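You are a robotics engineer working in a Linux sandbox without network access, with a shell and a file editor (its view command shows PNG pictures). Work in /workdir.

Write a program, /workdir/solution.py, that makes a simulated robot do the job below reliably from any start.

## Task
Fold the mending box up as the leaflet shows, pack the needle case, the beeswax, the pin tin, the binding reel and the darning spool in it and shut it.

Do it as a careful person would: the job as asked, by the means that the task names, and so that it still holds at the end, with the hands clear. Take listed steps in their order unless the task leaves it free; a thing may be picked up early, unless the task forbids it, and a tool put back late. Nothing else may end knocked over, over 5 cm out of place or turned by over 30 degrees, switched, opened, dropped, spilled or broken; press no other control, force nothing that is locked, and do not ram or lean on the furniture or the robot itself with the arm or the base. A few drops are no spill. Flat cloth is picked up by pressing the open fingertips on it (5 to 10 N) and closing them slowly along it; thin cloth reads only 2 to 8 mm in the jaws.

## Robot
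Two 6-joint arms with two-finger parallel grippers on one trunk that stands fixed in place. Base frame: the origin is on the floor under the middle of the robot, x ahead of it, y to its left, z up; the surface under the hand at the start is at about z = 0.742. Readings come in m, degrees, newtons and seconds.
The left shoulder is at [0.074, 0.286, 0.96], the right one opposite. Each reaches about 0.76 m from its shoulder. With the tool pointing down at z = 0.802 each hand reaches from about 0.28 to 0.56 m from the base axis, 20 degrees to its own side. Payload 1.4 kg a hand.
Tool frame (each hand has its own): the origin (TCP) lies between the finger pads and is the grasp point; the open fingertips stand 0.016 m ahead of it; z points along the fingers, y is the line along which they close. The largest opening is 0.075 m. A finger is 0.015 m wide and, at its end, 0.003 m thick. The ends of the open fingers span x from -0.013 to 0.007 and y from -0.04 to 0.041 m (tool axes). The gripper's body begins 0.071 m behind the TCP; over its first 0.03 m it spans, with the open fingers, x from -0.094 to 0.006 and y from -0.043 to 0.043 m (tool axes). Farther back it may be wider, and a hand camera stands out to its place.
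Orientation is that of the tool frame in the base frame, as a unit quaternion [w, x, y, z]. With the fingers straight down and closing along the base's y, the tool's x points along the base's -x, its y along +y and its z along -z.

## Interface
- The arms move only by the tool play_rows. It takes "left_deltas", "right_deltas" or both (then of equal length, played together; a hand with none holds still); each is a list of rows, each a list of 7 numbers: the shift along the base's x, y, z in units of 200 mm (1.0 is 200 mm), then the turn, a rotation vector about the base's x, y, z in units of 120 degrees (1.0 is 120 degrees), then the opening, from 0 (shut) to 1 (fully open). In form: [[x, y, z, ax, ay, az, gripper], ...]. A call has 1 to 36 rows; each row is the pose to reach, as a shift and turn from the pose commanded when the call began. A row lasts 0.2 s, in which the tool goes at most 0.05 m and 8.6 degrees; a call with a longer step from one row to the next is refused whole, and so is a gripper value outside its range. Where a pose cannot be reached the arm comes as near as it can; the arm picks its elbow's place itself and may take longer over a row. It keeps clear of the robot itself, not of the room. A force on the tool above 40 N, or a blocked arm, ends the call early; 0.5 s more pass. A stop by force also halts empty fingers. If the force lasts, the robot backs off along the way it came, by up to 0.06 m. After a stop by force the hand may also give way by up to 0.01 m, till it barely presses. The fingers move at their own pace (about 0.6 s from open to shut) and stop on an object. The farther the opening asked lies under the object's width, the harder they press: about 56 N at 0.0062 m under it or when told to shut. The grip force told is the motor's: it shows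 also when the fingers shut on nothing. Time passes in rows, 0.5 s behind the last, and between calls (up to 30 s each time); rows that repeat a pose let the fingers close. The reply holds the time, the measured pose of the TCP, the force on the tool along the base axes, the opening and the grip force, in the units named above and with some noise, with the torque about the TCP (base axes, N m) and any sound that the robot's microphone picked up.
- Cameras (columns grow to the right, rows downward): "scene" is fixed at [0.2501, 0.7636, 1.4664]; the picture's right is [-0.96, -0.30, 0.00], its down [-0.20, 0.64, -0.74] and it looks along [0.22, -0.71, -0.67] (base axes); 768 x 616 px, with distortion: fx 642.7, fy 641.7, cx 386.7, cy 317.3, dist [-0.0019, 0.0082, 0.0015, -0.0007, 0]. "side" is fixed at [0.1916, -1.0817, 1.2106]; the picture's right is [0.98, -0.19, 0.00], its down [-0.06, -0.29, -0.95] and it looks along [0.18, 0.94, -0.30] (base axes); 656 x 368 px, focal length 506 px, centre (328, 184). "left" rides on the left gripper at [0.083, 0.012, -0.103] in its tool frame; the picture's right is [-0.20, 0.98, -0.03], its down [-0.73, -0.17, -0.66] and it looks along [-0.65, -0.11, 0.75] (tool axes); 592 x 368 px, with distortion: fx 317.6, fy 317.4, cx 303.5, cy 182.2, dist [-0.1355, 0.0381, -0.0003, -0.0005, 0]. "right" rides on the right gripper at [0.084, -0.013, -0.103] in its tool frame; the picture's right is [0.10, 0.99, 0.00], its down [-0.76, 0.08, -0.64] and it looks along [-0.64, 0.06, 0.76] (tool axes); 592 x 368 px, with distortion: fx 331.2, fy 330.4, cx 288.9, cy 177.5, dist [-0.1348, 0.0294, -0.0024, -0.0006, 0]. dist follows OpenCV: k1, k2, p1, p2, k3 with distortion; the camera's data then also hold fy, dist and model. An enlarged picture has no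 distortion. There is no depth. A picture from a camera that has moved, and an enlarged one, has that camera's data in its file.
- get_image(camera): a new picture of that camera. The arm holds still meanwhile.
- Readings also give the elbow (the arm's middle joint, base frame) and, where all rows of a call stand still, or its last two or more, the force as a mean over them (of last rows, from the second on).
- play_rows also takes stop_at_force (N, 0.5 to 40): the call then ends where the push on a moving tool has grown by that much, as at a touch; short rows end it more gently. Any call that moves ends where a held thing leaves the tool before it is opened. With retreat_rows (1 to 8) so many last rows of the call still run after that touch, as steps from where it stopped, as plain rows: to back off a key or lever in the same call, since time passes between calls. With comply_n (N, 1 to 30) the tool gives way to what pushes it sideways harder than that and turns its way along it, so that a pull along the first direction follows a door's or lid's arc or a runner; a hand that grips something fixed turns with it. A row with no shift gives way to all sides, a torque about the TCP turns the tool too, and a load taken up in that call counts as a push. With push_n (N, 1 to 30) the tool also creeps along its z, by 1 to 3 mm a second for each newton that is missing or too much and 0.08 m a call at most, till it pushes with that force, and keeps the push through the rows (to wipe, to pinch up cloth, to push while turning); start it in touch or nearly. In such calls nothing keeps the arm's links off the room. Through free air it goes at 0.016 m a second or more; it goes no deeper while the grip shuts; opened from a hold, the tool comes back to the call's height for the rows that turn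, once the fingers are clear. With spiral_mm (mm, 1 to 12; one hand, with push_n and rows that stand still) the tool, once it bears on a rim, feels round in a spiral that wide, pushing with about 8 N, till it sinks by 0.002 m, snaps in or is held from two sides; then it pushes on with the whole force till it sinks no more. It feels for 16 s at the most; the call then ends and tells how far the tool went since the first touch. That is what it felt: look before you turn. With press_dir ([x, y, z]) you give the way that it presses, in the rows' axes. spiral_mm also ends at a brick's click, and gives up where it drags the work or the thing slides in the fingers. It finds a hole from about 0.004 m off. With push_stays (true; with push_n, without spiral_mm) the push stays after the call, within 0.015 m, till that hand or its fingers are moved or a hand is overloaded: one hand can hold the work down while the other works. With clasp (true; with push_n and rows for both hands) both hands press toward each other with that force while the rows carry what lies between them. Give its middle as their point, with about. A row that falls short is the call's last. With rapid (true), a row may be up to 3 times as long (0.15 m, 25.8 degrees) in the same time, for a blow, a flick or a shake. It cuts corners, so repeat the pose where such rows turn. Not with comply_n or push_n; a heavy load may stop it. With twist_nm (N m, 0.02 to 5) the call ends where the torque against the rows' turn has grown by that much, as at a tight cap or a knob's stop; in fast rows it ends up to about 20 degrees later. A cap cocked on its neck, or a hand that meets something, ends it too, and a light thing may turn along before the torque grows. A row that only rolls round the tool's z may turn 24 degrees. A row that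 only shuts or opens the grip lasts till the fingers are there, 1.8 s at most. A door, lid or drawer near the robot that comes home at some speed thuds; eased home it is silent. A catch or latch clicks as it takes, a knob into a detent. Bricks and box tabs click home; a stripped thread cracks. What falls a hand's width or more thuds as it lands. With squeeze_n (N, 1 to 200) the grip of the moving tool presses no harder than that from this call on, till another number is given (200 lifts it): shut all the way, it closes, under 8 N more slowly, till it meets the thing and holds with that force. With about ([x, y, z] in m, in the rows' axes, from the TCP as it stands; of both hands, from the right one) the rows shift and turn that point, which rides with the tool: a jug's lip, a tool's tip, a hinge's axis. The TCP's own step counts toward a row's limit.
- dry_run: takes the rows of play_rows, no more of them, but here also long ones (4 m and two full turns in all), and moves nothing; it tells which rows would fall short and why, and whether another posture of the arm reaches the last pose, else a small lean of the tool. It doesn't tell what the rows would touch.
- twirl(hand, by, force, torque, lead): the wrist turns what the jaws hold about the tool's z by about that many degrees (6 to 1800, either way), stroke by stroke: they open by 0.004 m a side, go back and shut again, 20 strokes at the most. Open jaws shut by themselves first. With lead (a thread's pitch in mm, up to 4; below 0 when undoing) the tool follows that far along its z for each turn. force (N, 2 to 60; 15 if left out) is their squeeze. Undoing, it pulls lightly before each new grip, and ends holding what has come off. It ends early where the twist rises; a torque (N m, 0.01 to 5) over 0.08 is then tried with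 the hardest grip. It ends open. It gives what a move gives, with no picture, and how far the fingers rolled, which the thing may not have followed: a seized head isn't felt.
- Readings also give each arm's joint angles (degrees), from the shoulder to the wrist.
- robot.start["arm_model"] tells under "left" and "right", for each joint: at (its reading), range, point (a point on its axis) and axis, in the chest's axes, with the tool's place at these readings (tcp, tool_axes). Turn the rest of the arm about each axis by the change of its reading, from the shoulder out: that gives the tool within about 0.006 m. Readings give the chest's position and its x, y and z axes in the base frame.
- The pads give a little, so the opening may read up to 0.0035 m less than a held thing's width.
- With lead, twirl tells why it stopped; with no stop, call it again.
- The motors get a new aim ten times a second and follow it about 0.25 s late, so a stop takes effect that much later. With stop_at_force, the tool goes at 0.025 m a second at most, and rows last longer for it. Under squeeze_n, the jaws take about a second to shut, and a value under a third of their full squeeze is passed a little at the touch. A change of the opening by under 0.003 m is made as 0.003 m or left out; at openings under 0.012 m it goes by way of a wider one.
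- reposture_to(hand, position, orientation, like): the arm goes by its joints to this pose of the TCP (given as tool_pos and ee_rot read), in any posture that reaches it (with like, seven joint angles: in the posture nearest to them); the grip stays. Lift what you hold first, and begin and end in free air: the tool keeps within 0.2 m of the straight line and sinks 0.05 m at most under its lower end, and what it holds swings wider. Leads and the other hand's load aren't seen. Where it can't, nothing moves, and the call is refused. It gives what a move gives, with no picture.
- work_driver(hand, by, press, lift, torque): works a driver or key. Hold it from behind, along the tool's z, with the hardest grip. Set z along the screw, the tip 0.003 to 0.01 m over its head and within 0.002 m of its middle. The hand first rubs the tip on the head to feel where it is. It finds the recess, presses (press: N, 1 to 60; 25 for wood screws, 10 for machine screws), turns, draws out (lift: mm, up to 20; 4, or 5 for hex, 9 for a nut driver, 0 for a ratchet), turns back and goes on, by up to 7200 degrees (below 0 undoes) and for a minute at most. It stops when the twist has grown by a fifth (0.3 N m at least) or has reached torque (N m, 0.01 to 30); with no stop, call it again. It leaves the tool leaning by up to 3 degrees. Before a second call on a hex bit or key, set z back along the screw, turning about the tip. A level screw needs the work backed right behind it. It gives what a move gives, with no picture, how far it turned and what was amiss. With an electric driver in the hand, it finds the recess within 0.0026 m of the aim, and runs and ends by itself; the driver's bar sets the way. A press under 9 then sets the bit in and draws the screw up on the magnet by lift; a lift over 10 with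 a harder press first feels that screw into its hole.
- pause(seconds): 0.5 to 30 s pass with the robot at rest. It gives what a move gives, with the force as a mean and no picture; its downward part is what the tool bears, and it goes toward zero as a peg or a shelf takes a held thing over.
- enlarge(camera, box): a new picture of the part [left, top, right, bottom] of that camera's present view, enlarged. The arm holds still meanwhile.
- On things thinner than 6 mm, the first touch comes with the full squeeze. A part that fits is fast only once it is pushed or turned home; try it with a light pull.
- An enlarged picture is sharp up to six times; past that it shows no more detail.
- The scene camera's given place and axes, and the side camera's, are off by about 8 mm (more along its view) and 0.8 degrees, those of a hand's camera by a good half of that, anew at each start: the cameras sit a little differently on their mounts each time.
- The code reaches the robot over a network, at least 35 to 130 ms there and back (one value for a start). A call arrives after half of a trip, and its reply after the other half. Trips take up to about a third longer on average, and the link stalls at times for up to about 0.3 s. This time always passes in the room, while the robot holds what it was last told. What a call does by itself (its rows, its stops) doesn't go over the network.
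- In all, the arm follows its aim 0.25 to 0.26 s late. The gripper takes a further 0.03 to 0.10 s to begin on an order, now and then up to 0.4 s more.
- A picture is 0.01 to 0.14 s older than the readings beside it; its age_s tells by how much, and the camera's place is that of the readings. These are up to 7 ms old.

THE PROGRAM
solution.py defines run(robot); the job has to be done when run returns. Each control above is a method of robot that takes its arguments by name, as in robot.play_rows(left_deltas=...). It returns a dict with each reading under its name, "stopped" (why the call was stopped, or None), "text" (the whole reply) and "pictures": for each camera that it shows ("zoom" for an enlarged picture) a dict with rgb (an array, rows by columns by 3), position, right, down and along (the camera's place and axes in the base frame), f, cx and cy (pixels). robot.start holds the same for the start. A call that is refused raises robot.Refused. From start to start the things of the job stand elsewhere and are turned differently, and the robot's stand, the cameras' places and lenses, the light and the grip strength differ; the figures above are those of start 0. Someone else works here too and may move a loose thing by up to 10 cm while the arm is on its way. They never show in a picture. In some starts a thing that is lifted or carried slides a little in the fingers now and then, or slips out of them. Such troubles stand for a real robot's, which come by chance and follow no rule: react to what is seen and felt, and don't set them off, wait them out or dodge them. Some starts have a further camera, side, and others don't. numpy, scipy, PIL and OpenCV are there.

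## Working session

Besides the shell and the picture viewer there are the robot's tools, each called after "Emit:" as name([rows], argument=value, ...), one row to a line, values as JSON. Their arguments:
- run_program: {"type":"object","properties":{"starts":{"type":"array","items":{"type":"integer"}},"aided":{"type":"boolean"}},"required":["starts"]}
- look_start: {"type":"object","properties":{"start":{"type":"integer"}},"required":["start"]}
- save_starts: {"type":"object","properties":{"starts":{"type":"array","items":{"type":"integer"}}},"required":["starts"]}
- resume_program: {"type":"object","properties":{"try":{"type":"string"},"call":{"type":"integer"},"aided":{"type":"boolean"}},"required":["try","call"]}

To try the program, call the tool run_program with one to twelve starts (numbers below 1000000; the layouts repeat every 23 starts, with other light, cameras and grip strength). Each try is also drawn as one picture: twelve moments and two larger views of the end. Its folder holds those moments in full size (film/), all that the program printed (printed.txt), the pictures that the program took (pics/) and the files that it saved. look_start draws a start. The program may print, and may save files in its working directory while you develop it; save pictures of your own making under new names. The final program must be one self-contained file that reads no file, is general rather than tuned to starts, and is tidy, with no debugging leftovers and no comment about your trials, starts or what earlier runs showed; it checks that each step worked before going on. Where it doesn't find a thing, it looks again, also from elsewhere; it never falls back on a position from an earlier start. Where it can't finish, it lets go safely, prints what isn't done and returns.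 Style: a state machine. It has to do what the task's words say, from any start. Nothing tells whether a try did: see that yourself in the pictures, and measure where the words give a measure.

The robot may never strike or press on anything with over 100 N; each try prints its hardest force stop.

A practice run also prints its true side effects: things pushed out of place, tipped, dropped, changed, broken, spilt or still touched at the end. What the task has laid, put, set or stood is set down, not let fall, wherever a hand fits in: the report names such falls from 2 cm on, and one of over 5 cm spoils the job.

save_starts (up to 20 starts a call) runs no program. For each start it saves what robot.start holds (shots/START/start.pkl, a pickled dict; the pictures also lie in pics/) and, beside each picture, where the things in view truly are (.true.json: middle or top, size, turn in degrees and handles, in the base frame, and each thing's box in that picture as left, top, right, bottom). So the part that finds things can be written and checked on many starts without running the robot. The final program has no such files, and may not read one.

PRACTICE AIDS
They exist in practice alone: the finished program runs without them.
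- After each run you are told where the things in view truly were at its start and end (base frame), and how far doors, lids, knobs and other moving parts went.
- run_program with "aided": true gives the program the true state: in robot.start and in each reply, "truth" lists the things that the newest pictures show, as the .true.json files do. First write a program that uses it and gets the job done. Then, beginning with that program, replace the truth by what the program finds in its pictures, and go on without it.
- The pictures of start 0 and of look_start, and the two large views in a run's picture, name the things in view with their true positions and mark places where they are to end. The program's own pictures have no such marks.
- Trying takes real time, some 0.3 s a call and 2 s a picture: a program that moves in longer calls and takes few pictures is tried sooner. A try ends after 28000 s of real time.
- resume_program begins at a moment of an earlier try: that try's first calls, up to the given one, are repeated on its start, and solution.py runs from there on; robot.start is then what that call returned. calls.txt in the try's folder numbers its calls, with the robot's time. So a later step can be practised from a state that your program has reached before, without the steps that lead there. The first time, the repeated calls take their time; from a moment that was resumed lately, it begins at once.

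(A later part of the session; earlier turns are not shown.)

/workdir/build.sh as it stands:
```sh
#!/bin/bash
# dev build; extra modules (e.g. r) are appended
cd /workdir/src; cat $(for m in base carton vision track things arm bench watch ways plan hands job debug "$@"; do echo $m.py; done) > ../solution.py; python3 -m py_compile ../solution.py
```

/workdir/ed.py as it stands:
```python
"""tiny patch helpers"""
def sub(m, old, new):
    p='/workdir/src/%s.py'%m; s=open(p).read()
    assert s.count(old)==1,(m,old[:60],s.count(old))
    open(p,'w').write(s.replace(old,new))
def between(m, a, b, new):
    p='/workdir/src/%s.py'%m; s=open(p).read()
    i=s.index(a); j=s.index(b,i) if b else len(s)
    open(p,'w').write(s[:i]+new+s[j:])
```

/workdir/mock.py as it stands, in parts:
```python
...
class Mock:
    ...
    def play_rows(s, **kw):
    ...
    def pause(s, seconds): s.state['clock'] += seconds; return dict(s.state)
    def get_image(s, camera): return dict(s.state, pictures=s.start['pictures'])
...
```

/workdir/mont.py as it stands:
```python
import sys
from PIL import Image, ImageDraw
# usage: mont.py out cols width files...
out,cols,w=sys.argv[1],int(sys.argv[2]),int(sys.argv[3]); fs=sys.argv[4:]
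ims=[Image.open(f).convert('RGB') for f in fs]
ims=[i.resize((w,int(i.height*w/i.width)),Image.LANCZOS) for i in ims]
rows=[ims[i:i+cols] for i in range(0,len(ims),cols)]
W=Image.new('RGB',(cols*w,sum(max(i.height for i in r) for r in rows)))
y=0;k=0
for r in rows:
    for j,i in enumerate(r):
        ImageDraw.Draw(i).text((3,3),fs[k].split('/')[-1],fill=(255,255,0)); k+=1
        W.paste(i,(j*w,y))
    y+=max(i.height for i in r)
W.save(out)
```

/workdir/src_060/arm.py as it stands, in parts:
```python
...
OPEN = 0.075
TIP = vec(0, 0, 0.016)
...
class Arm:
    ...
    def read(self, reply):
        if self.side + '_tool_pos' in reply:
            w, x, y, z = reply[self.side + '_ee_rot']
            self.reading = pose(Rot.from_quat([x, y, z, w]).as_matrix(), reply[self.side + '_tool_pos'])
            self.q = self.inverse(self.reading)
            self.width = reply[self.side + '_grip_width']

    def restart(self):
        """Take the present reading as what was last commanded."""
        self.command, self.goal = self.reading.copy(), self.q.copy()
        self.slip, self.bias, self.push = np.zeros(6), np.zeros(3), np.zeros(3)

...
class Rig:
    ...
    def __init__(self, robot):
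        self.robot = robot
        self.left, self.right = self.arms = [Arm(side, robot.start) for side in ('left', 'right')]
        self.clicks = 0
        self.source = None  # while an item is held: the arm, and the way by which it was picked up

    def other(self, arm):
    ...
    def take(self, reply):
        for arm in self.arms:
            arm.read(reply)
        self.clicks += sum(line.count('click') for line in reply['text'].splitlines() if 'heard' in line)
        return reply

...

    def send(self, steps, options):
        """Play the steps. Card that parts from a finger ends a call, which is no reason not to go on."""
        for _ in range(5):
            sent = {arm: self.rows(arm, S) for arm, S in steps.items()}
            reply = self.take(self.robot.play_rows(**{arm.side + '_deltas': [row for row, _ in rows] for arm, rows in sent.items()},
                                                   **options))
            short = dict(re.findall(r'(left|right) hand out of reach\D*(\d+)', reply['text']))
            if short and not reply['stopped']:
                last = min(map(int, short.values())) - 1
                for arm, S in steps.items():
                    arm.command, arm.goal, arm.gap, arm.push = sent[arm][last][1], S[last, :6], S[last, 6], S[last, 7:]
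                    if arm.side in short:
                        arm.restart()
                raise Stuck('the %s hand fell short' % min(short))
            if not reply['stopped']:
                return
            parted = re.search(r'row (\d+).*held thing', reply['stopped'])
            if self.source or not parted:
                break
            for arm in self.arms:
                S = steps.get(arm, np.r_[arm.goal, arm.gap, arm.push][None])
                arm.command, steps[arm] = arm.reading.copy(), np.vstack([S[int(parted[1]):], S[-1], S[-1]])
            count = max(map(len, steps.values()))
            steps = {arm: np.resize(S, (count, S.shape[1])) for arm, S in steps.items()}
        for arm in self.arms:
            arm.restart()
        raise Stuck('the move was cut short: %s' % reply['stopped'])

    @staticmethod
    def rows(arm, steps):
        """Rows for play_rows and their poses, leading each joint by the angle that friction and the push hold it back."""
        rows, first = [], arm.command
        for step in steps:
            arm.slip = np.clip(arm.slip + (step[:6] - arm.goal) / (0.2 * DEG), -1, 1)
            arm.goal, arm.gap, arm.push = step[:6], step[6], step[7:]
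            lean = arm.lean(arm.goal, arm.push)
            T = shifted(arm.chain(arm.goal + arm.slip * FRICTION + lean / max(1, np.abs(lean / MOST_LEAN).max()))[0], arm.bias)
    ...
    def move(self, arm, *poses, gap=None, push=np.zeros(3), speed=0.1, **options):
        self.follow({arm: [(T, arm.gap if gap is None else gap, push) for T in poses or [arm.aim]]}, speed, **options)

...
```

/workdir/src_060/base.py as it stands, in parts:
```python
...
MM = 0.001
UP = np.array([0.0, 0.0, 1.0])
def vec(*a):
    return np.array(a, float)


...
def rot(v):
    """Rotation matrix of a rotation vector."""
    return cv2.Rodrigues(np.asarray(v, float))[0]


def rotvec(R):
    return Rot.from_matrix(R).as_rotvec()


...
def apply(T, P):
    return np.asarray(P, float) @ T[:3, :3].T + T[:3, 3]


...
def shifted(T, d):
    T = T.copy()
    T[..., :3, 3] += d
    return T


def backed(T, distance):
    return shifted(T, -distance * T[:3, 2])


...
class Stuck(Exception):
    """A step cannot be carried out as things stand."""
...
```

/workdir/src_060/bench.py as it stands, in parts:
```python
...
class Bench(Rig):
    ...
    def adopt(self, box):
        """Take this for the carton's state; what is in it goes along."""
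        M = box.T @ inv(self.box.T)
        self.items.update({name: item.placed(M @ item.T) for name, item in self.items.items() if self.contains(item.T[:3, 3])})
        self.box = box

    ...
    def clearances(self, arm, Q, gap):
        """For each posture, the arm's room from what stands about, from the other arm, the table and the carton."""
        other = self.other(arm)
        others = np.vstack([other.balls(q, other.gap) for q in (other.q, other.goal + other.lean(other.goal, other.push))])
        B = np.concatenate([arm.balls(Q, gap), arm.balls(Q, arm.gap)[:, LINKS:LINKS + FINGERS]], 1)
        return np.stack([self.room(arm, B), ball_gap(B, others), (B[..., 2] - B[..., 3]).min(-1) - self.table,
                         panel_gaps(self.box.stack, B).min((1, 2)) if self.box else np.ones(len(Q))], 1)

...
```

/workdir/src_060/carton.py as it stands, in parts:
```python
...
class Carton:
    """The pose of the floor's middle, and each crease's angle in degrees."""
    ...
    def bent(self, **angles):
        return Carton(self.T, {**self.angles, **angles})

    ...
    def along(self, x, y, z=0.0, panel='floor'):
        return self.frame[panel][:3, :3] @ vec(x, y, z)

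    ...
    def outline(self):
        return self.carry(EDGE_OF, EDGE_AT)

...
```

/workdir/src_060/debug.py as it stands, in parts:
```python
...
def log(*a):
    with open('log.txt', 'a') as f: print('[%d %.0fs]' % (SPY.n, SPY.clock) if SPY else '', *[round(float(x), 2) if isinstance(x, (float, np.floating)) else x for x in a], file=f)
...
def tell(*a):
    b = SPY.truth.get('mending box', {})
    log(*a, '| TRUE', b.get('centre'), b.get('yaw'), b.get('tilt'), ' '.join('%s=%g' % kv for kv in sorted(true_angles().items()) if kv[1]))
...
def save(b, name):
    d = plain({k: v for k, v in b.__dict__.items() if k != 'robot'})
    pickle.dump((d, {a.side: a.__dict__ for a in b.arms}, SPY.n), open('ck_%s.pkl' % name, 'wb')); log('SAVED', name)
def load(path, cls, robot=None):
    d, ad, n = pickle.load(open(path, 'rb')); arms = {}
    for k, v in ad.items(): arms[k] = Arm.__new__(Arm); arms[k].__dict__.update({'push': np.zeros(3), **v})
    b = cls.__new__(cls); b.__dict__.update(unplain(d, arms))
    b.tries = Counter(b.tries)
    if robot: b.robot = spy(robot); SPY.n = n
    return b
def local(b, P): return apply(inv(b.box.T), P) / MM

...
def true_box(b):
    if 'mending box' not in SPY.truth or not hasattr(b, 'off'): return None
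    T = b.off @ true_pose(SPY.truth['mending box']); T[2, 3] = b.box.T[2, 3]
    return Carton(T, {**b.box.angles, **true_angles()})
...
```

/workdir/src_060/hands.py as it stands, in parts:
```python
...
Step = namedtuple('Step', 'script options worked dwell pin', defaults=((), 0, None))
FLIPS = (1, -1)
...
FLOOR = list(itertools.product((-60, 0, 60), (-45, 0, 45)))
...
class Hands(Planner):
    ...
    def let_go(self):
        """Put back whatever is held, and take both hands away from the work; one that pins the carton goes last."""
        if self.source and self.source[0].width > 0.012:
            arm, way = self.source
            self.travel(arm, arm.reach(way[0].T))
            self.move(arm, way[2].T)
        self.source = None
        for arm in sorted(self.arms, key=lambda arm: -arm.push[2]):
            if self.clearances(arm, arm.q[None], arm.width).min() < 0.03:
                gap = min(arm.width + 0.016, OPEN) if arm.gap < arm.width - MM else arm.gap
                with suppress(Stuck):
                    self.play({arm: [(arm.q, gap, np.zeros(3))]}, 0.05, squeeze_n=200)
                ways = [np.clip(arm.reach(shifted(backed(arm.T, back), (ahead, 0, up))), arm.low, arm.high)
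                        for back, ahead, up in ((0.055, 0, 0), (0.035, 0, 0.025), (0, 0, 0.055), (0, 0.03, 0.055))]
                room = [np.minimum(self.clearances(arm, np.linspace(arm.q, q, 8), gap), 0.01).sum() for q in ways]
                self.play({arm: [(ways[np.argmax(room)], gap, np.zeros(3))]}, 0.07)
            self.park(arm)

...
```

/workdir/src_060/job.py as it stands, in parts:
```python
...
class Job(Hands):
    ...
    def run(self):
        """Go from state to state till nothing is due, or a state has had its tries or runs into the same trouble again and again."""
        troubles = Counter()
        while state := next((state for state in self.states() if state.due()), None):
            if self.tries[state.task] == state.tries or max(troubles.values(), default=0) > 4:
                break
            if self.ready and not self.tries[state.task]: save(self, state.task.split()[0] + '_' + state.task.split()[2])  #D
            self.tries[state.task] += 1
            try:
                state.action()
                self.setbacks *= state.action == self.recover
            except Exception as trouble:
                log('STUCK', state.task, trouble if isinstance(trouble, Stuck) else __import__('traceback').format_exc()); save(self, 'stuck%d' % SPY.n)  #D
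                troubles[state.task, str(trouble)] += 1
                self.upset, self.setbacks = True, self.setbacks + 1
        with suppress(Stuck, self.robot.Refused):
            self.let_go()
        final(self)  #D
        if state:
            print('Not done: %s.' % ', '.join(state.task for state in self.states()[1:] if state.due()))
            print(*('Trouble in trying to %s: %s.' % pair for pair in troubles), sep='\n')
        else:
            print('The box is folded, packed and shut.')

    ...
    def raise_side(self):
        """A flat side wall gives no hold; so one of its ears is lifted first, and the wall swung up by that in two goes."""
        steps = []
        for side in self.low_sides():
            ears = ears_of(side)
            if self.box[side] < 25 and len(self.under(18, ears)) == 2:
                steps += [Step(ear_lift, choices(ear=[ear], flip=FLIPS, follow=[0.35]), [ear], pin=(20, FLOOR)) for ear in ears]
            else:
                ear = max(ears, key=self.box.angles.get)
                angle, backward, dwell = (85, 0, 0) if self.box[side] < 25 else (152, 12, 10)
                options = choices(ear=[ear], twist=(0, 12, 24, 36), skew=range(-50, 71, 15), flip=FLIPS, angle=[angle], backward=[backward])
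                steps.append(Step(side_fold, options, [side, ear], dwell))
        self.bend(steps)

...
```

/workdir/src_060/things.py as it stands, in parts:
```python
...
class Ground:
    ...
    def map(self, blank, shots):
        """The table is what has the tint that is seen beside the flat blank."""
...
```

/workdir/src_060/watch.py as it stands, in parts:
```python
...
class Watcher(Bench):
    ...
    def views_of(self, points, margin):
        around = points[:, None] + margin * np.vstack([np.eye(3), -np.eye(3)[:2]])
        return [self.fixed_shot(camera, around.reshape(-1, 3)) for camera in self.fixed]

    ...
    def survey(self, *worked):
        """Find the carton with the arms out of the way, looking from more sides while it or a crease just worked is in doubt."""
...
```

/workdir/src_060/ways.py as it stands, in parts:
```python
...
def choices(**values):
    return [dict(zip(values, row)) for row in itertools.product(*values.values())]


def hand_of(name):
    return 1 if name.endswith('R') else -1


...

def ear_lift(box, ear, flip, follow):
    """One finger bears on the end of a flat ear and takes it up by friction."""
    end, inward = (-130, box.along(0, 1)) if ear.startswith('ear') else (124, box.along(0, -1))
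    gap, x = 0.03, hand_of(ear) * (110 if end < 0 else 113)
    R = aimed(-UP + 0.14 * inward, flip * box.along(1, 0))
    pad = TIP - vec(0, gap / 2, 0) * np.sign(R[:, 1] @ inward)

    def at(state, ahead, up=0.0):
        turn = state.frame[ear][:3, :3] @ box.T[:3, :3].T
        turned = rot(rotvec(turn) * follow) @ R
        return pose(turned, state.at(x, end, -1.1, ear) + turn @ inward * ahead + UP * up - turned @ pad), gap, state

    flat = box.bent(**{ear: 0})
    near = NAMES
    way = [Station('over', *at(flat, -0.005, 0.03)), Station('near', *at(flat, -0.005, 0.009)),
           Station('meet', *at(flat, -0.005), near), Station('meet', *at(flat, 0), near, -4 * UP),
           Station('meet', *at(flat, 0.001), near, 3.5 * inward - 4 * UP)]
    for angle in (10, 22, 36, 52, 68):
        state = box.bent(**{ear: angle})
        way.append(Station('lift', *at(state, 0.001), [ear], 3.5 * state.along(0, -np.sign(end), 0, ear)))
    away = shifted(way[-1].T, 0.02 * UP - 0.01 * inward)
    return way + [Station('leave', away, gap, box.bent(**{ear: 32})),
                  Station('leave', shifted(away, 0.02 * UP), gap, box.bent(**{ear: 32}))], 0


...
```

View /workdir/runs/060_start272/film.png

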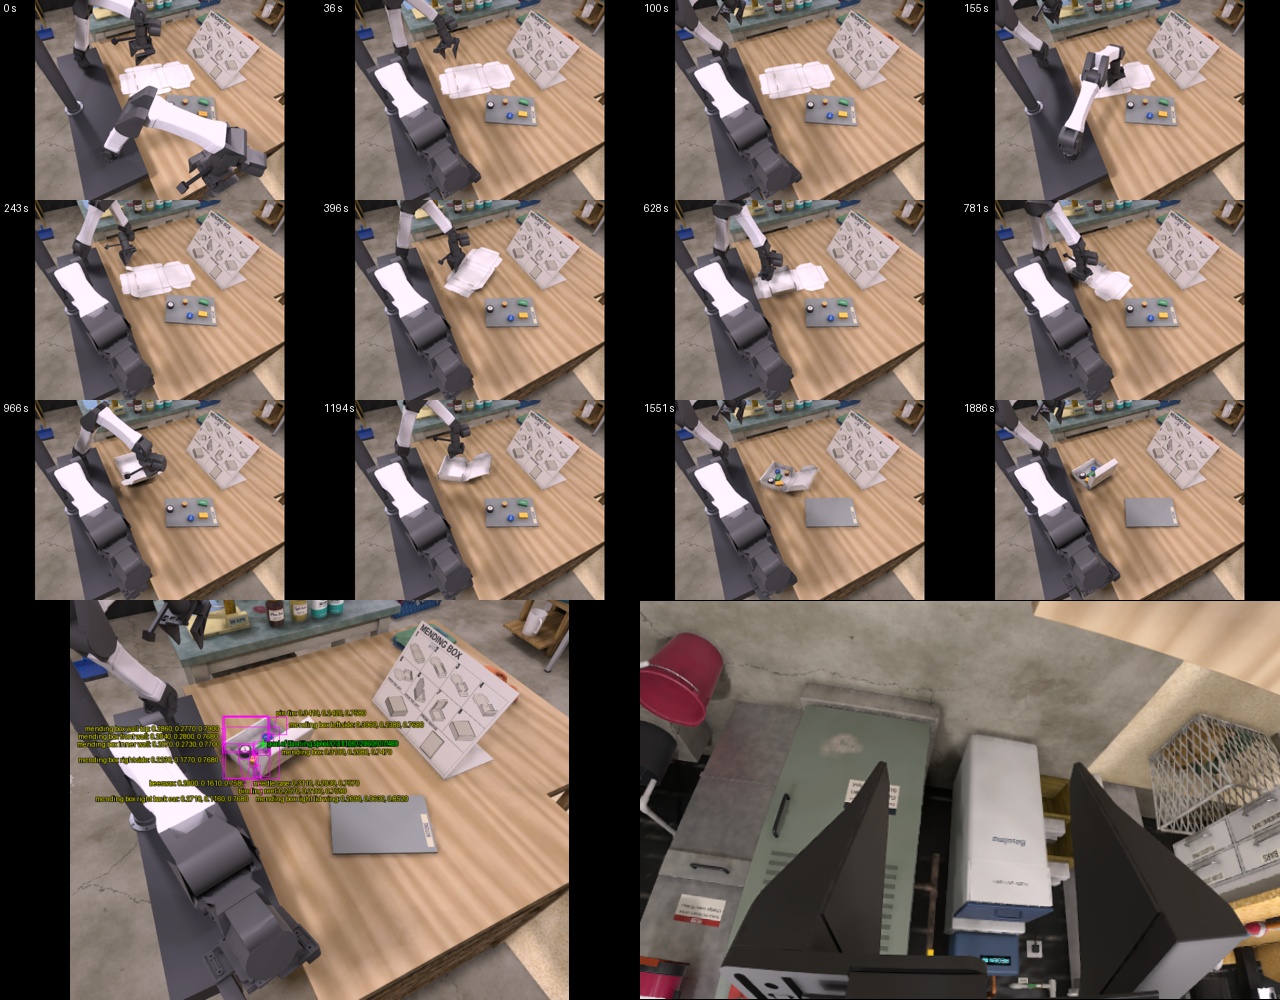

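```bash
cd /workdir && awk '$2>1545' runs/060_start272/calls.txt | tr '\n' ';' | sed 's/ s play_rows//g; s/ s / /g'; ls runs/060_start272/pics/*.png | sed 's/.*\///' | sort -n | tail -22 | tr '\n' ' '
```

```text
876 1547.2;877 1547.4 get_image;878 1551.2;879 1551.3 enlarge;880 1551.5 enlarge;881 1551.7 enlarge;882 1551.9 enlarge;883 1558.0;884 1558.1 enlarge;885 1558.2 enlarge;886 1558.3 get_image;887 1559.7;888 1560.5;889 1561.3;890 1562.2;891 1563.0;892 1565.2;893 1567.0;894 1568.3;895 1569.6;896 1571.2;897 1575.0;898 1575.2 enlarge;899 1575.3 enlarge;900 1580.3;901 1580.4 enlarge;902 1580.5 enlarge;903 1580.7 get_image;904 1582.0;905 1582.8;906 1583.6;907 1584.4;908 1587.3;909 1591.7;910 1591.8 enlarge;911 1592.0 enlarge;912 1592.2 get_image;913 1593.7;914 1594.5;915 1595.3;916 1598.3;917 1600.6;918 1601.4;919 1603.5;920 1605.3;921 1607.2;922 1608.8;923 1609.8;924 1610.8;925 1611.6;926 1612.5;927 1613.4;928 1614.4;929 1615.2;930 1618.2;931 1618.3 enlarge;932 1618.5 enlarge;933 1618.6 get_image;934 1622.9;935 1623.0 enlarge;936 1623.2 enlarge;937 1623.3 get_image;938 1624.6;939 1625.4;940 1626.2;941 1627.9;942 1631.0;943 1631.8;944 1632.6;945 1633.5;946 1634.3;947 1635.5;948 1636.8;949 1637.6;950 1638.5;951 1639.3;952 1640.4;953 1641.2;954 1642.0;955 1642.9;956 1643.9;957 1644.7;958 1645.5;959 1646.5;960 1647.4;961 1648.6;962 1649.4;963 1650.3;964 1651.8;965 1653.4;966 1654.4;967 1656.0;968 1657.5;969 1666.1 pause;970 1667.9;971 1670.6;972 1673.0;973 1678.3;974 1678.4 enlarge;975 1678.5 enlarge;976 1684.5;977 1685.6 pause;978 1686.4;979 1686.5 get_image;980 1691.9 enlarge;981 1692.1 enlarge;982 1697.9;983 1703.1;984 1703.2 get_image;985 1710.4 enlarge;986 1710.5 enlarge;987 1740.6 enlarge;988 1740.8 enlarge;989 1771.6;990 1773.3;991 1778.2;992 1778.3 enlarge;993 1778.5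 enlarge;994 1789.2;995 1789.3 get_image;996 1825.3;997 1825.5 enlarge;998 1825.6 enlarge;999 1855.7 enlarge;1000 1855.9 enlarge;1001 1886.0 enlarge;1002 1886.2 enlarge;998_zoom.png 999_zoom.png 1000_left.png 1038_zoom.png 1039_zoom.png 1043_left.png 1044_zoom.png 1045_zoom.png 1048_right.png 1049_zoom.png 1050_zoom.png 1051_zoom.png 1053_zoom.png 1057_zoom.png 1058_zoom.png 1060_left.png 1062_zoom.png 1063_zoom.png 1064_zoom.png 1066_zoom.png 1067_zoom.png 1068_zoom.png 
```

```bash
cd /workdir/runs/060_start272/pics && ls *.png | sort -n | tail -32 | head -12 | tr '\n' ' '; python3 /workdir/mont.py /tmp/m.png 4 400 $(ls *.png | sort -n | tail -28 | head -16)
```

```text
962_zoom.png 964_zoom.png 965_zoom.png 966_left.png 973_zoom.png 974_zoom.png 975_right.png 994_zoom.png 995_zoom.png 996_left.png 998_zoom.png 999_zoom.png 
```

View /tmp/m.png

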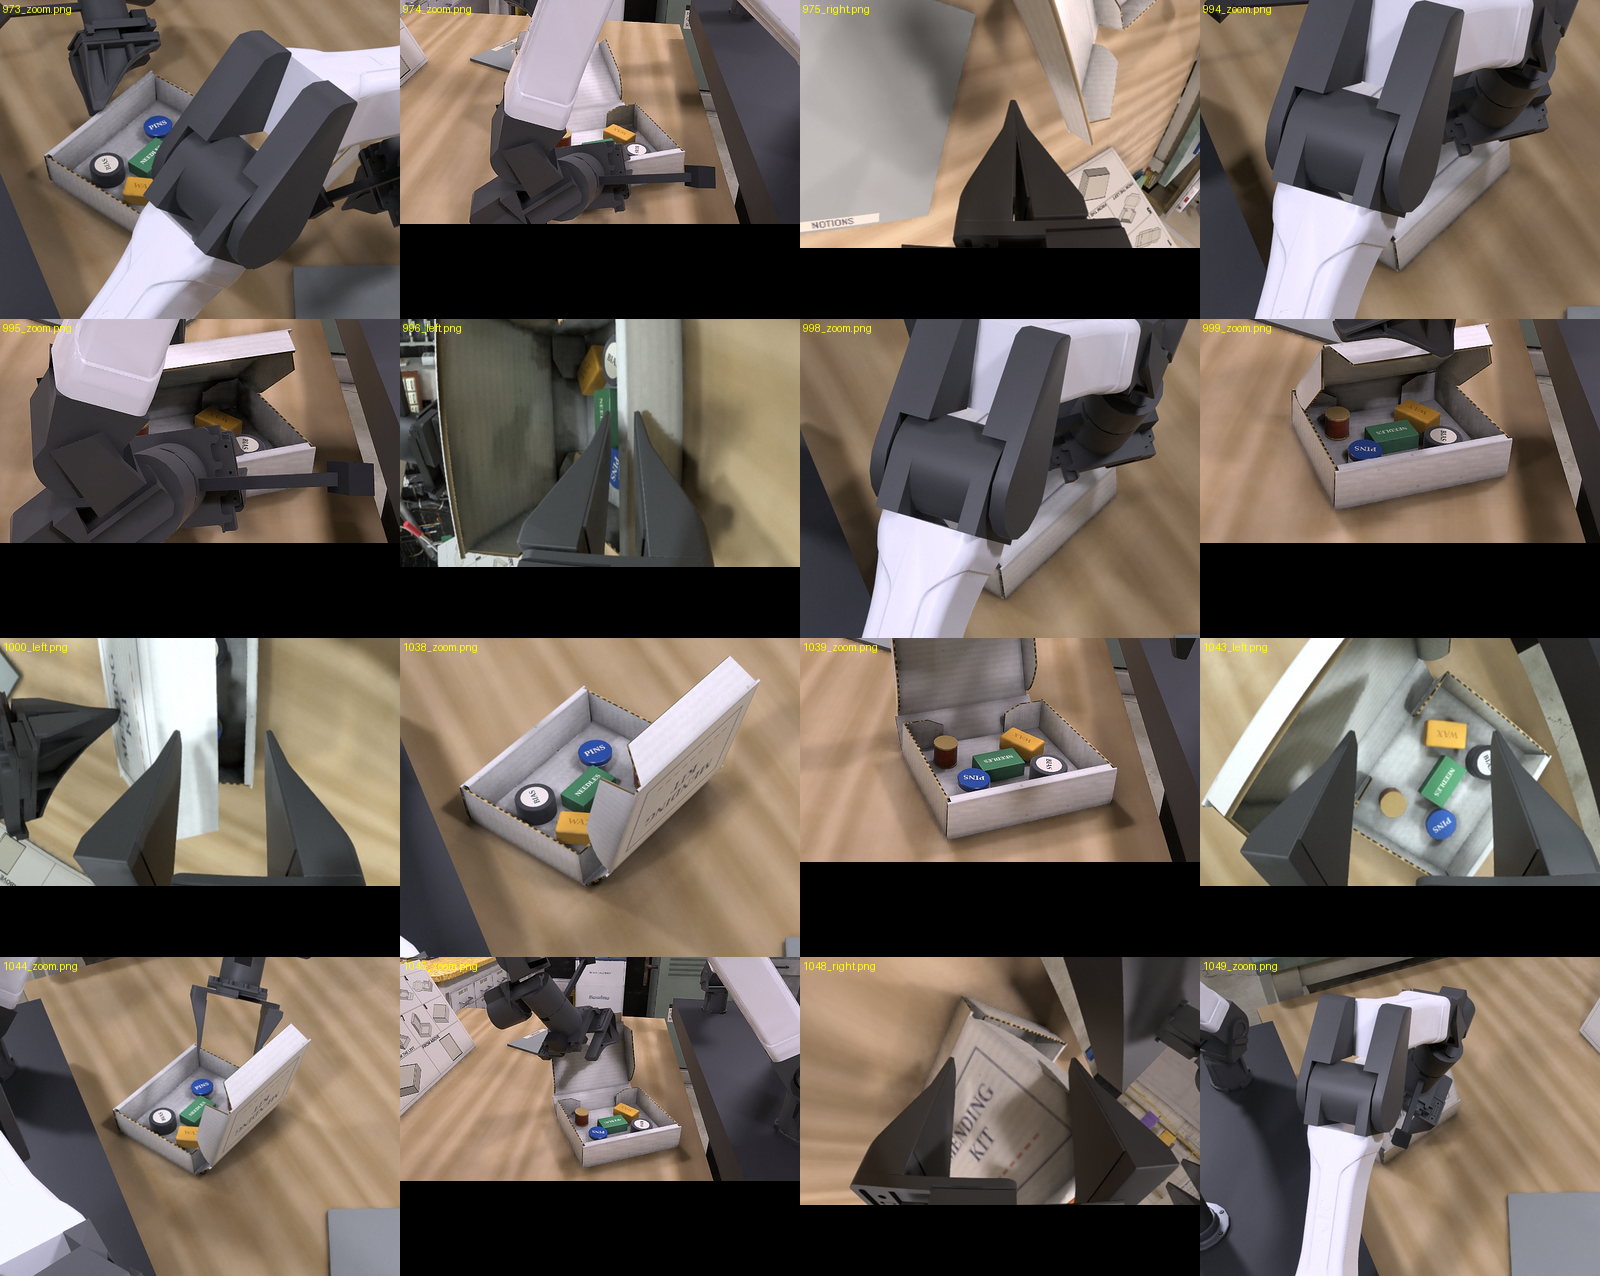

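```bash
cd /workdir/runs/060_start272/pics && python3 /workdir/mont.py /tmp/m.png 2 800 999_zoom.png 1000_left.png 996_left.png 1039_zoom.png
```

```text
(no output)
```

View /tmp/m.png

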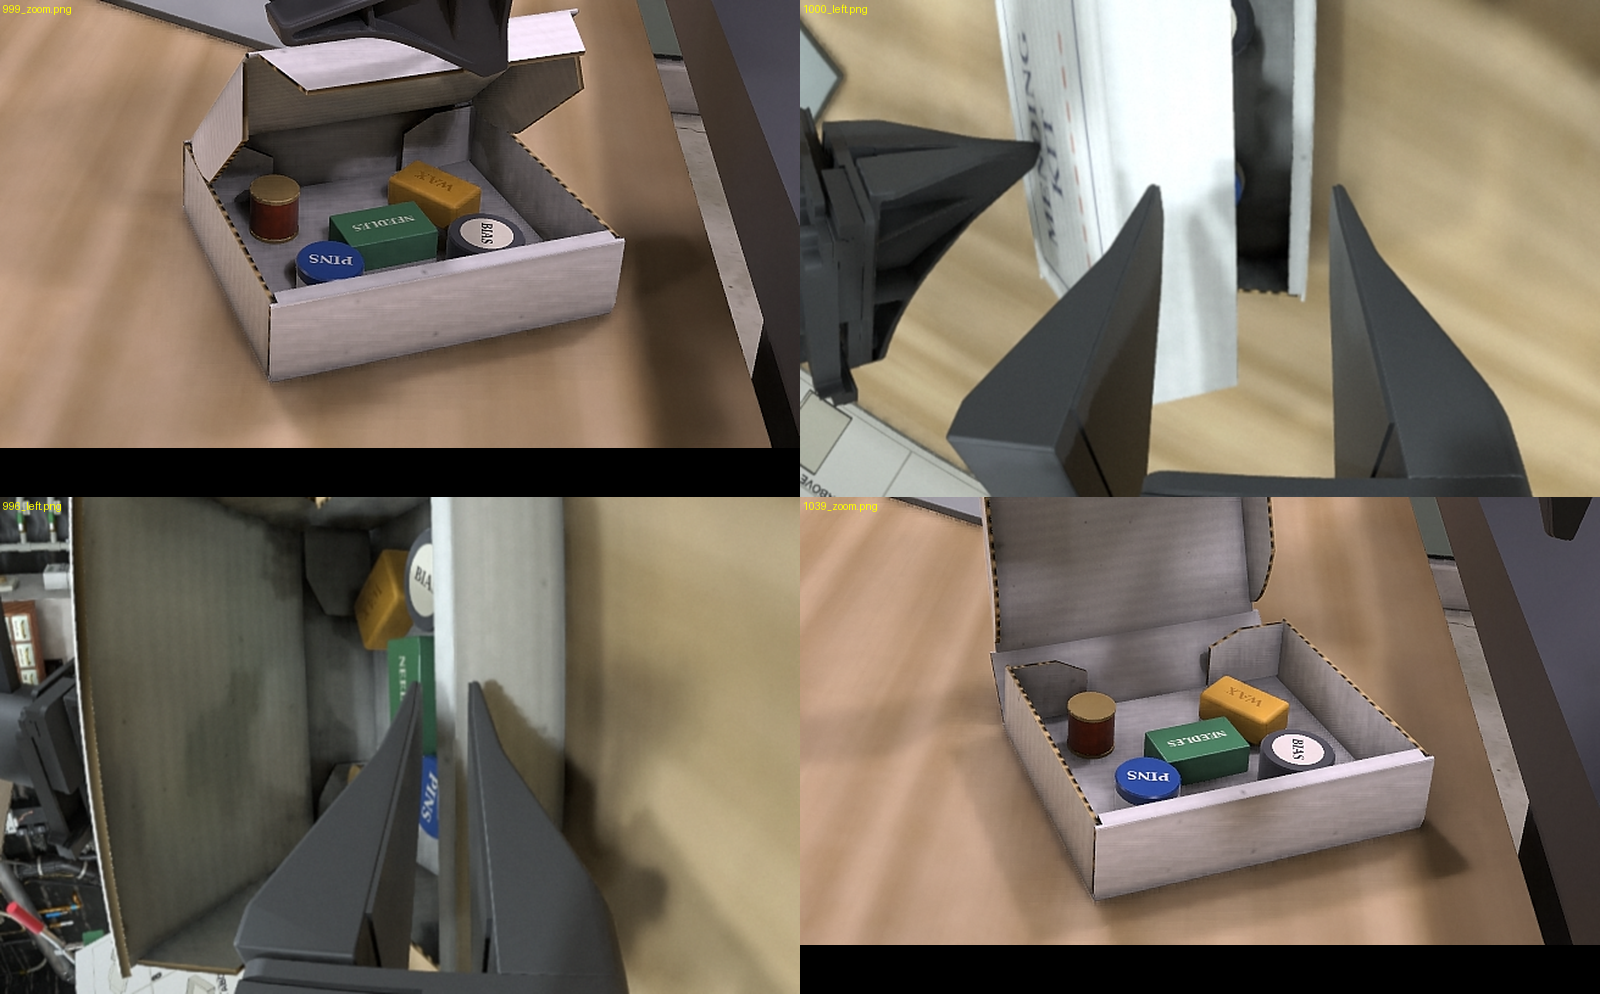

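```bash
cd /workdir && python3 - <<'EOF'
from ed import *
between('arm', "    def send(self, steps, options):", "    @staticmethod", '''    def send(self, steps, options, tries=3):
        """Play the steps. Card that parts from a finger ends the call and slackens both arms, which is no reason not to go on."""
        count = len(next(iter(steps.values())))
        if self.slack:
            steps = {arm: steps.get(arm, np.r_[arm.goal, arm.gap, arm.push][None]) for arm in self.arms}
            steps = {arm: np.pad(S, ((0, count + 2 - len(S)), (0, 0)), 'edge') for arm, S in steps.items()}
        sent, self.slack = {arm: self.rows(arm, S) for arm, S in steps.items()}, False
        deltas = {arm.side + '_deltas': [row for row, _ in rows] for arm, rows in sent.items()}
        reply = self.take(self.robot.play_rows(**deltas, **options))
        short = dict(re.findall(r'(left|right) hand out of reach\\D*(\\d+)', reply['text']))
        parted = re.search(r'row (\\d+).*held thing', reply['stopped'] or '')
        if parted and not self.source:
            self.slack, done = True, int(parted[1])
            for arm in self.arms:
                arm.command = arm.reading.copy()
            if tries > 1:
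                self.send({arm: S[min(done, count - 1):count] for arm, S in steps.items()}, options, tries - (done >= count))
        elif reply['stopped']:
            for arm in self.arms:
                arm.restart()
            raise Stuck('the move was cut short: %s' % reply['stopped'])
        elif short:
            last = min(map(int, short.values())) - 1
            for arm, S in steps.items():
                arm.command, arm.goal, arm.gap, arm.push = sent[arm][last][1], S[last, :6], S[last, 6], S[last, 7:]
                if arm.side in short:
                    arm.restart()
            raise Stuck('the %s hand fell short' % min(short))

''')
sub('arm', """        self.clicks = 0
""", """        self.clicks = 0
        self.slack = False  # whether the last call ended with the arms' push taken off
""")
between('hands', "        for arm in sorted(self.arms, key=lambda arm: -arm.push[2]):", "                with suppress(Stuck):", '''        for arm in sorted(self.arms, key=lambda arm: (arm.width < MM, -arm.push[2])):
            if self.clearances(arm, arm.q[None], arm.width).min() < 0.03:
                play = 0.04 if 'inner' in self.worked else 0.016  # A wall that is half rolled follows the opening fingers.
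                gap = min(arm.width + play, OPEN) if arm.width > MM else 0.0
''')
sub('ways', "def ear_lift(box, ear, flip, follow):", "def ear_lift(box, ear, flip, misses):")
sub('ways', "turned = rot(rotvec(turn) * follow) @ R", "turned = rot(rotvec(turn) * 0.35) @ R")
sub('ways', "gap, box.bent(**{ear: 32}))], 0\n", "gap, box.bent(**{ear: 32}))], min(0.12 * misses, 0.6)\n")
sub('job', """                steps += [Step(ear_lift, choices(ear=[ear], flip=FLIPS, follow=[0.35]), [ear], pin=(20, FLOOR)) for ear in ears]
""", """                near = [(x, y) for x, y in FLOOR if x * hand_of(side) >= 0 or self.setbacks > 2]  # The blank pivots on a far pin.
                steps += [Step(ear_lift, choices(ear=[ear], flip=FLIPS, misses=[self.tries[ear]]), [ear], pin=(20, near)) for ear in ears]
""")
sub('job', "max(troubles.values(), default=0) > 4", "max(troubles.values(), default=0) > 6")
sub('debug', "    b.tries = Counter(b.tries)\n", "    b.tries = Counter(b.tries); b.slack = False\n")
EOF
grep -h "\. \(bend\|raise\|lower\)" runs/059_*/log.txt | grep -o "F [0-9.]* w [-0-9.]*" | awk '$2>0 && $4<2 {print $4}' | sort | uniq -c
cat > src/e.py <<'EOF'

def take_over(path, robot):
    b = load(path, Job, robot)
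    r = b.robot.pause(seconds=0.5)
    for arm in b.arms:
        arm.read(r); arm.restart(); arm.gap = arm.width if arm.width > MM else 0.0
    for c in ('scene', 'side', 'left', 'right'):
        if c in b.fixed or c in ('left', 'right'): b.robot.get_image(camera=c)
    tell('now'); b.adopt(true_box(b))
    return b
def run(robot):
    b = take_over('/workdir/runs/061_start272/ck_shut_lid.pkl', robot)
    for arm in b.arms: log(arm.side, [local(b, apply(arm.T, TIP + vec(0, m * arm.width / 2, 0))) for m in (1, -1)])
    b.views_of(b.box.outline(), 0.02)
    b.robot.pause(seconds=7)
EOF
./build.sh e
```

```text
    407 0.0
```

```bash
cd /workdir && cat >> src/e.py <<'EOF'
    b.move(b.right, shifted(b.right.T, b.box.along(0, 0.015)), backed(shifted(b.right.T, b.box.along(0, 0.015)), 0.05), speed=0.06)
    b.move(b.left, shifted(b.left.T, 0.05 * UP), speed=0.04)
    b.box = Carton(b.box.T, {**b.box.angles, 'back': 88, 'lid': 93, 'flap': 86, 'wingL': 88, 'wingR': 88})
    b.worked = ('back', 'lid', 'flap'); b.tries['shut the lid'] = 1
    save(b, 'left')
    try: b.survey('back', 'lid')
    except Stuck as e: log(e); b.upset = True
    tell('after', b.box.angles); save(b, 'sprung')
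    b.run()
EOF
./build.sh e
```

```text
(no output)
```

Emit:
resume_program(try="060_start272", call=968, aided=true)

```text
start 272: the program ran to its end; ended at 1978 s after 48 calls; force stops 0; side effects: none; picture: runs/063_start272/film.png
truly, at the start (base frame, m): mending box middle [0.388, 0.129, 0.747], turned -101.0 degrees; needle case middle [0.606, -0.18, 0.763], turned -46.0 degrees; mending box inside top [0.39, 0.128, 0.748], turned -101.0 degrees; beeswax middle [0.555, -0.248, 0.763], turned -33.0 degrees; pin tin middle [0.486, -0.229, 0.764], turned 47.0 degrees; binding reel middle [0.425, -0.123, 0.764], turned -127.0 degrees; darning spool middle [0.509, -0.139, 0.768], turned 8.0 degrees; mending box front wall middle [0.292, 0.147, 0.747], turned to -0.0 degrees (shut 90.0, open 0.0); mending box wall top middle [0.267, 0.152, 0.747], turned to -0.0 degrees (shut 90.0, open 0.0); mending box right front ear middle [0.268, 0.037, 0.747], turned to -0.0 degrees (shut 90.0, open 0.0); mending box inner wall middle [0.243, 0.157, 0.747], turned to 0.0 degrees (shut 90.0, open 0.0); mending box right side middle [0.367, 0.018, 0.747], turned to 0.0 degrees (shut 90.0, open 0.0); mending box left front ear middle [0.312, 0.259, 0.747], turned to -0.0 degrees (shut 90.0, open 0.0); mending box left side middle [0.41, 0.24, 0.747], turned to 0.0 degrees (shut 90.0, open 0.0); mending box back wall middle [0.485, 0.11, 0.747], turned to -0.0 degrees (shut 90.0, open 0.0); mending box right back ear middle [0.463, -0.001, 0.747], turned to 0.0 degrees (shut 90.0, open 0.0)
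truly, at the end (base frame, m): mending box middle [0.313, 0.178, 0.747], turned -163.0 degrees; needle case middle [0.314, 0.174, 0.757], turned 18.0 degrees; mending box inside top [0.313, 0.177, 0.748], turned -163.0 degrees; beeswax middle [0.28, 0.134, 0.758], turned -43.0 degrees; pin tin middle [0.346, 0.211, 0.758], turned -5.0 degrees; binding reel middle [0.261, 0.189, 0.759], turned 79.0 degrees; darning spool middle [0.372, 0.156, 0.762], turned 33.0 degrees; mending box wall top middle [0.291, 0.249, 0.79], turned to 80.3 degrees (shut 90.0, open 0.0); mending box front wall middle [0.29, 0.252, 0.768], turned to 89.4 degrees (shut 90.0, open 0.0); mending box inner wall middle [0.292, 0.245, 0.77], turned to 98.6 degrees (shut 90.0, open 0.0); mending box right side middle [0.225, 0.151, 0.768], turned to 89.1 degrees (shut 90.0, open 0.0); mending box left side middle [0.4, 0.205, 0.768], turned to 91.6 degrees (shut 90.0, open 0.0); mending box right back ear middle [0.27, 0.089, 0.768], turned to 90.1 degrees (shut 90.0, open 0.0); mending box left back ear middle [0.398, 0.128, 0.767], turned to 89.6 degrees (shut 90.0, open 0.0)
truly, parts that move: mending box front wall turns from 90 (shut) to 0 (open) degrees: -0 at the start, -0 to 91.2 on the way, 89.4 at the end; mending box wall top turns from 90 (shut) to 0 (open) degrees: -0 at the start, -0 to 98.2 on the way, 80.3 at the end; mending box right front ear turns from 90 (shut) to 0 (open) degrees: -0 at the start, -9 to 148.1 on the way, 89.5 at the end; mending box inner wall turns from 90 (shut) to 0 (open) degrees: 0 at the start, 0 to 109.4 on the way, 98.6 at the end; mending box right side turns from 90 (shut) to 0 (open) degrees: 0 at the start, 0 to 141.7 on the way, 89.1 at the end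; mending box left front ear turns from 90 (shut) to 0 (open) degrees: -0 at the start, -14.6 to 154.9 on the way, 89.6 at the end; mending box left side turns from 90 (shut) to 0 (open) degrees: 0 at the start, 0 to 144.1 on the way, 91.6 at the end; mending box back wall turns from 90 (shut) to 0 (open) degrees: -0 at the start, -1.3 to 90.8 on the way, 35.2 at the end
Not done: fold the wings and the flap, shut the lid.
Trouble in trying to fold the wings and the flap: there is no room for the hands.
```

```bash
cd /workdir; cut -c1-420 runs/063_start272/log.txt | head -40; cd runs/063_start272/pics; ls *.png | sort -n | head -12 | tr '\n' ' '; python3 /workdir/mont.py /tmp/m.png 2 750 $(ls *.png | sort -n | grep "left\|right\|zoom" | head -4)
```

```text
[949 1659s] now | TRUE [0.322, 0.197, 0.747] -151.0 0 back=56.5 earL=89.6 front=89.4 inner=98.6 lid=23.2 rearL=89.7 rearR=90.1 sideL=91.6 sideR=89.2 top=80.3
[949 1659s] left [array([ -4.18, -46.67,  23.24]), array([-3.48,  3.14, 20.2 ])]
[949 1659s] right [array([ -4.34, 106.3 ,  33.51]), array([ -4.34, 106.3 ,  33.51])]
[954 1671s] SAVED left
[955 1673s]    astray left [10.36  1.45] [0. 0. 0.]
[962 1681s]   survey (0.322 0.196 -150) back=54 lid=14 475 0.68 back ERR 2.2mm 0.3 flap+30
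[966 1689s]   survey (0.322 0.198 -150) back=49 lid=22 580 0.65 ERR 1.5mm 0.3 flap+37
[971 1704s]   survey (0.322 0.198 -150) back=49 lid=22 672 0.60 ERR 1.6mm 0.3 lid-4 flap+36 back-18
[974 1749s]   survey (0.322 0.197 -150) back=49 lid=22 792 0.66 back ERR 1.3mm 0.3 
[976 1758s]   survey (0.322 0.197 -150) back=49 lid=22 843 0.62 back ERR 19.2mm 12.3 lid+5 back+18 wingR+11
[976 1758s] after {'sideL': 88.6, 'sideR': 88.6, 'earL': 89.5, 'earR': 89.5, 'rearL': 88.5, 'rearR': 88.5, 'front': np.float64(89.41101615071565), 'top': 81.5, 'inner': 97.5, 'back': np.float64(48.59329336509316), 'lid': np.float64(22.31310238958458), 'wingL': np.float64(77.96640849100775), 'wingR': np.float64(88.43509619693299), 'flap': np.float64(56.88854423796634)} | TRUE [0.313, 0.179, 0.747] -163.0 0 back=30.2 f
[976 1758s] SAVED sprung
[976 1758s] place [   0.32    0.2  -150.23] -0.8 0.0 0.06
[976 1758s] STUCK fold the wings and the flap there is no room for the hands
[976 1758s] SAVED stuck976
[981 1796s]   survey (0.313 0.179 -162) back=34 lid=19 flap=55 600 0.80 ERR 1.1mm 0.1 
[981 1796s] place [   0.32    0.18 -162.45] -0.8 0.0 0.07
[981 1796s] STUCK fold the wings and the flap there is no room for the hands
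[981 1796s] SAVED stuck981
[983 1796s]   survey (0.313 0.179 -162) back=34 lid=19 flap=55 596 0.79 ERR 1.1mm 0.1 
[983 1796s] place [   0.32    0.18 -162.42] -0.8 0.0 0.07
[983 1796s] STUCK fold the wings and the flap there is no room for the hands
[983 1796s] SAVED stuck983
[985 1796s]   survey (0.313 0.179 -162) back=35 lid=18 flap=55 599 0.79 ERR 1.1mm 0.1 
[985 1796s] place [   0.32    0.18 -162.42] -0.8 0.0 0.07
[985 1796s] STUCK fold the wings and the flap there is no room for the hands
[985 1796s] SAVED stuck985
[987 1796s]   survey (0.313 0.179 -162) back=34 lid=18 flap=55 600 0.80 ERR 1.1mm 0.1 
[987 1796s] place [   0.32    0.18 -162.42] -0.8 0.0 0.07
[987 1796s] STUCK fold the wings and the flap there is no room for the hands
[987 1796s] SAVED stuck987
[989 1796s]   survey (0.313 0.179 -162) back=34 lid=18 flap=55 600 0.80 ERR 1.1mm 0.1 
[989 1796s] place [   0.32    0.18 -162.41] -0.8 0.0 0.07
[989 1796s] STUCK fold the wings and the flap there is no room for the hands
[989 1796s] SAVED stuck989
[991 1796s]   survey (0.313 0.179 -162) back=34 lid=18 flap=55 600 0.80 ERR 1.1mm 0.1 
[991 1796s] place [   0.32    0.18 -162.41] -0.8 0.0 0.07
[991 1796s] STUCK fold the wings and the flap there is no room for the hands
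[991 1796s] SAVED stuck991
[992 1796s] END | TRUE [0.313, 0.178, 0.747] -163.0 0 earR=89.5 front=89.4 inner=98.6 rearL=89.6 rearR=90.1 sideL=91.6 sideR=89.1 top=80.3
1035_scene.png 1036_side.png 1037_left.png 1038_right.png 1039_zoom.png 1040_zoom.png 1048_zoom.png 1049_zoom.png 1050_zoom.png 1051_zoom.png 1053_left.png 1054_zoom.png 
```

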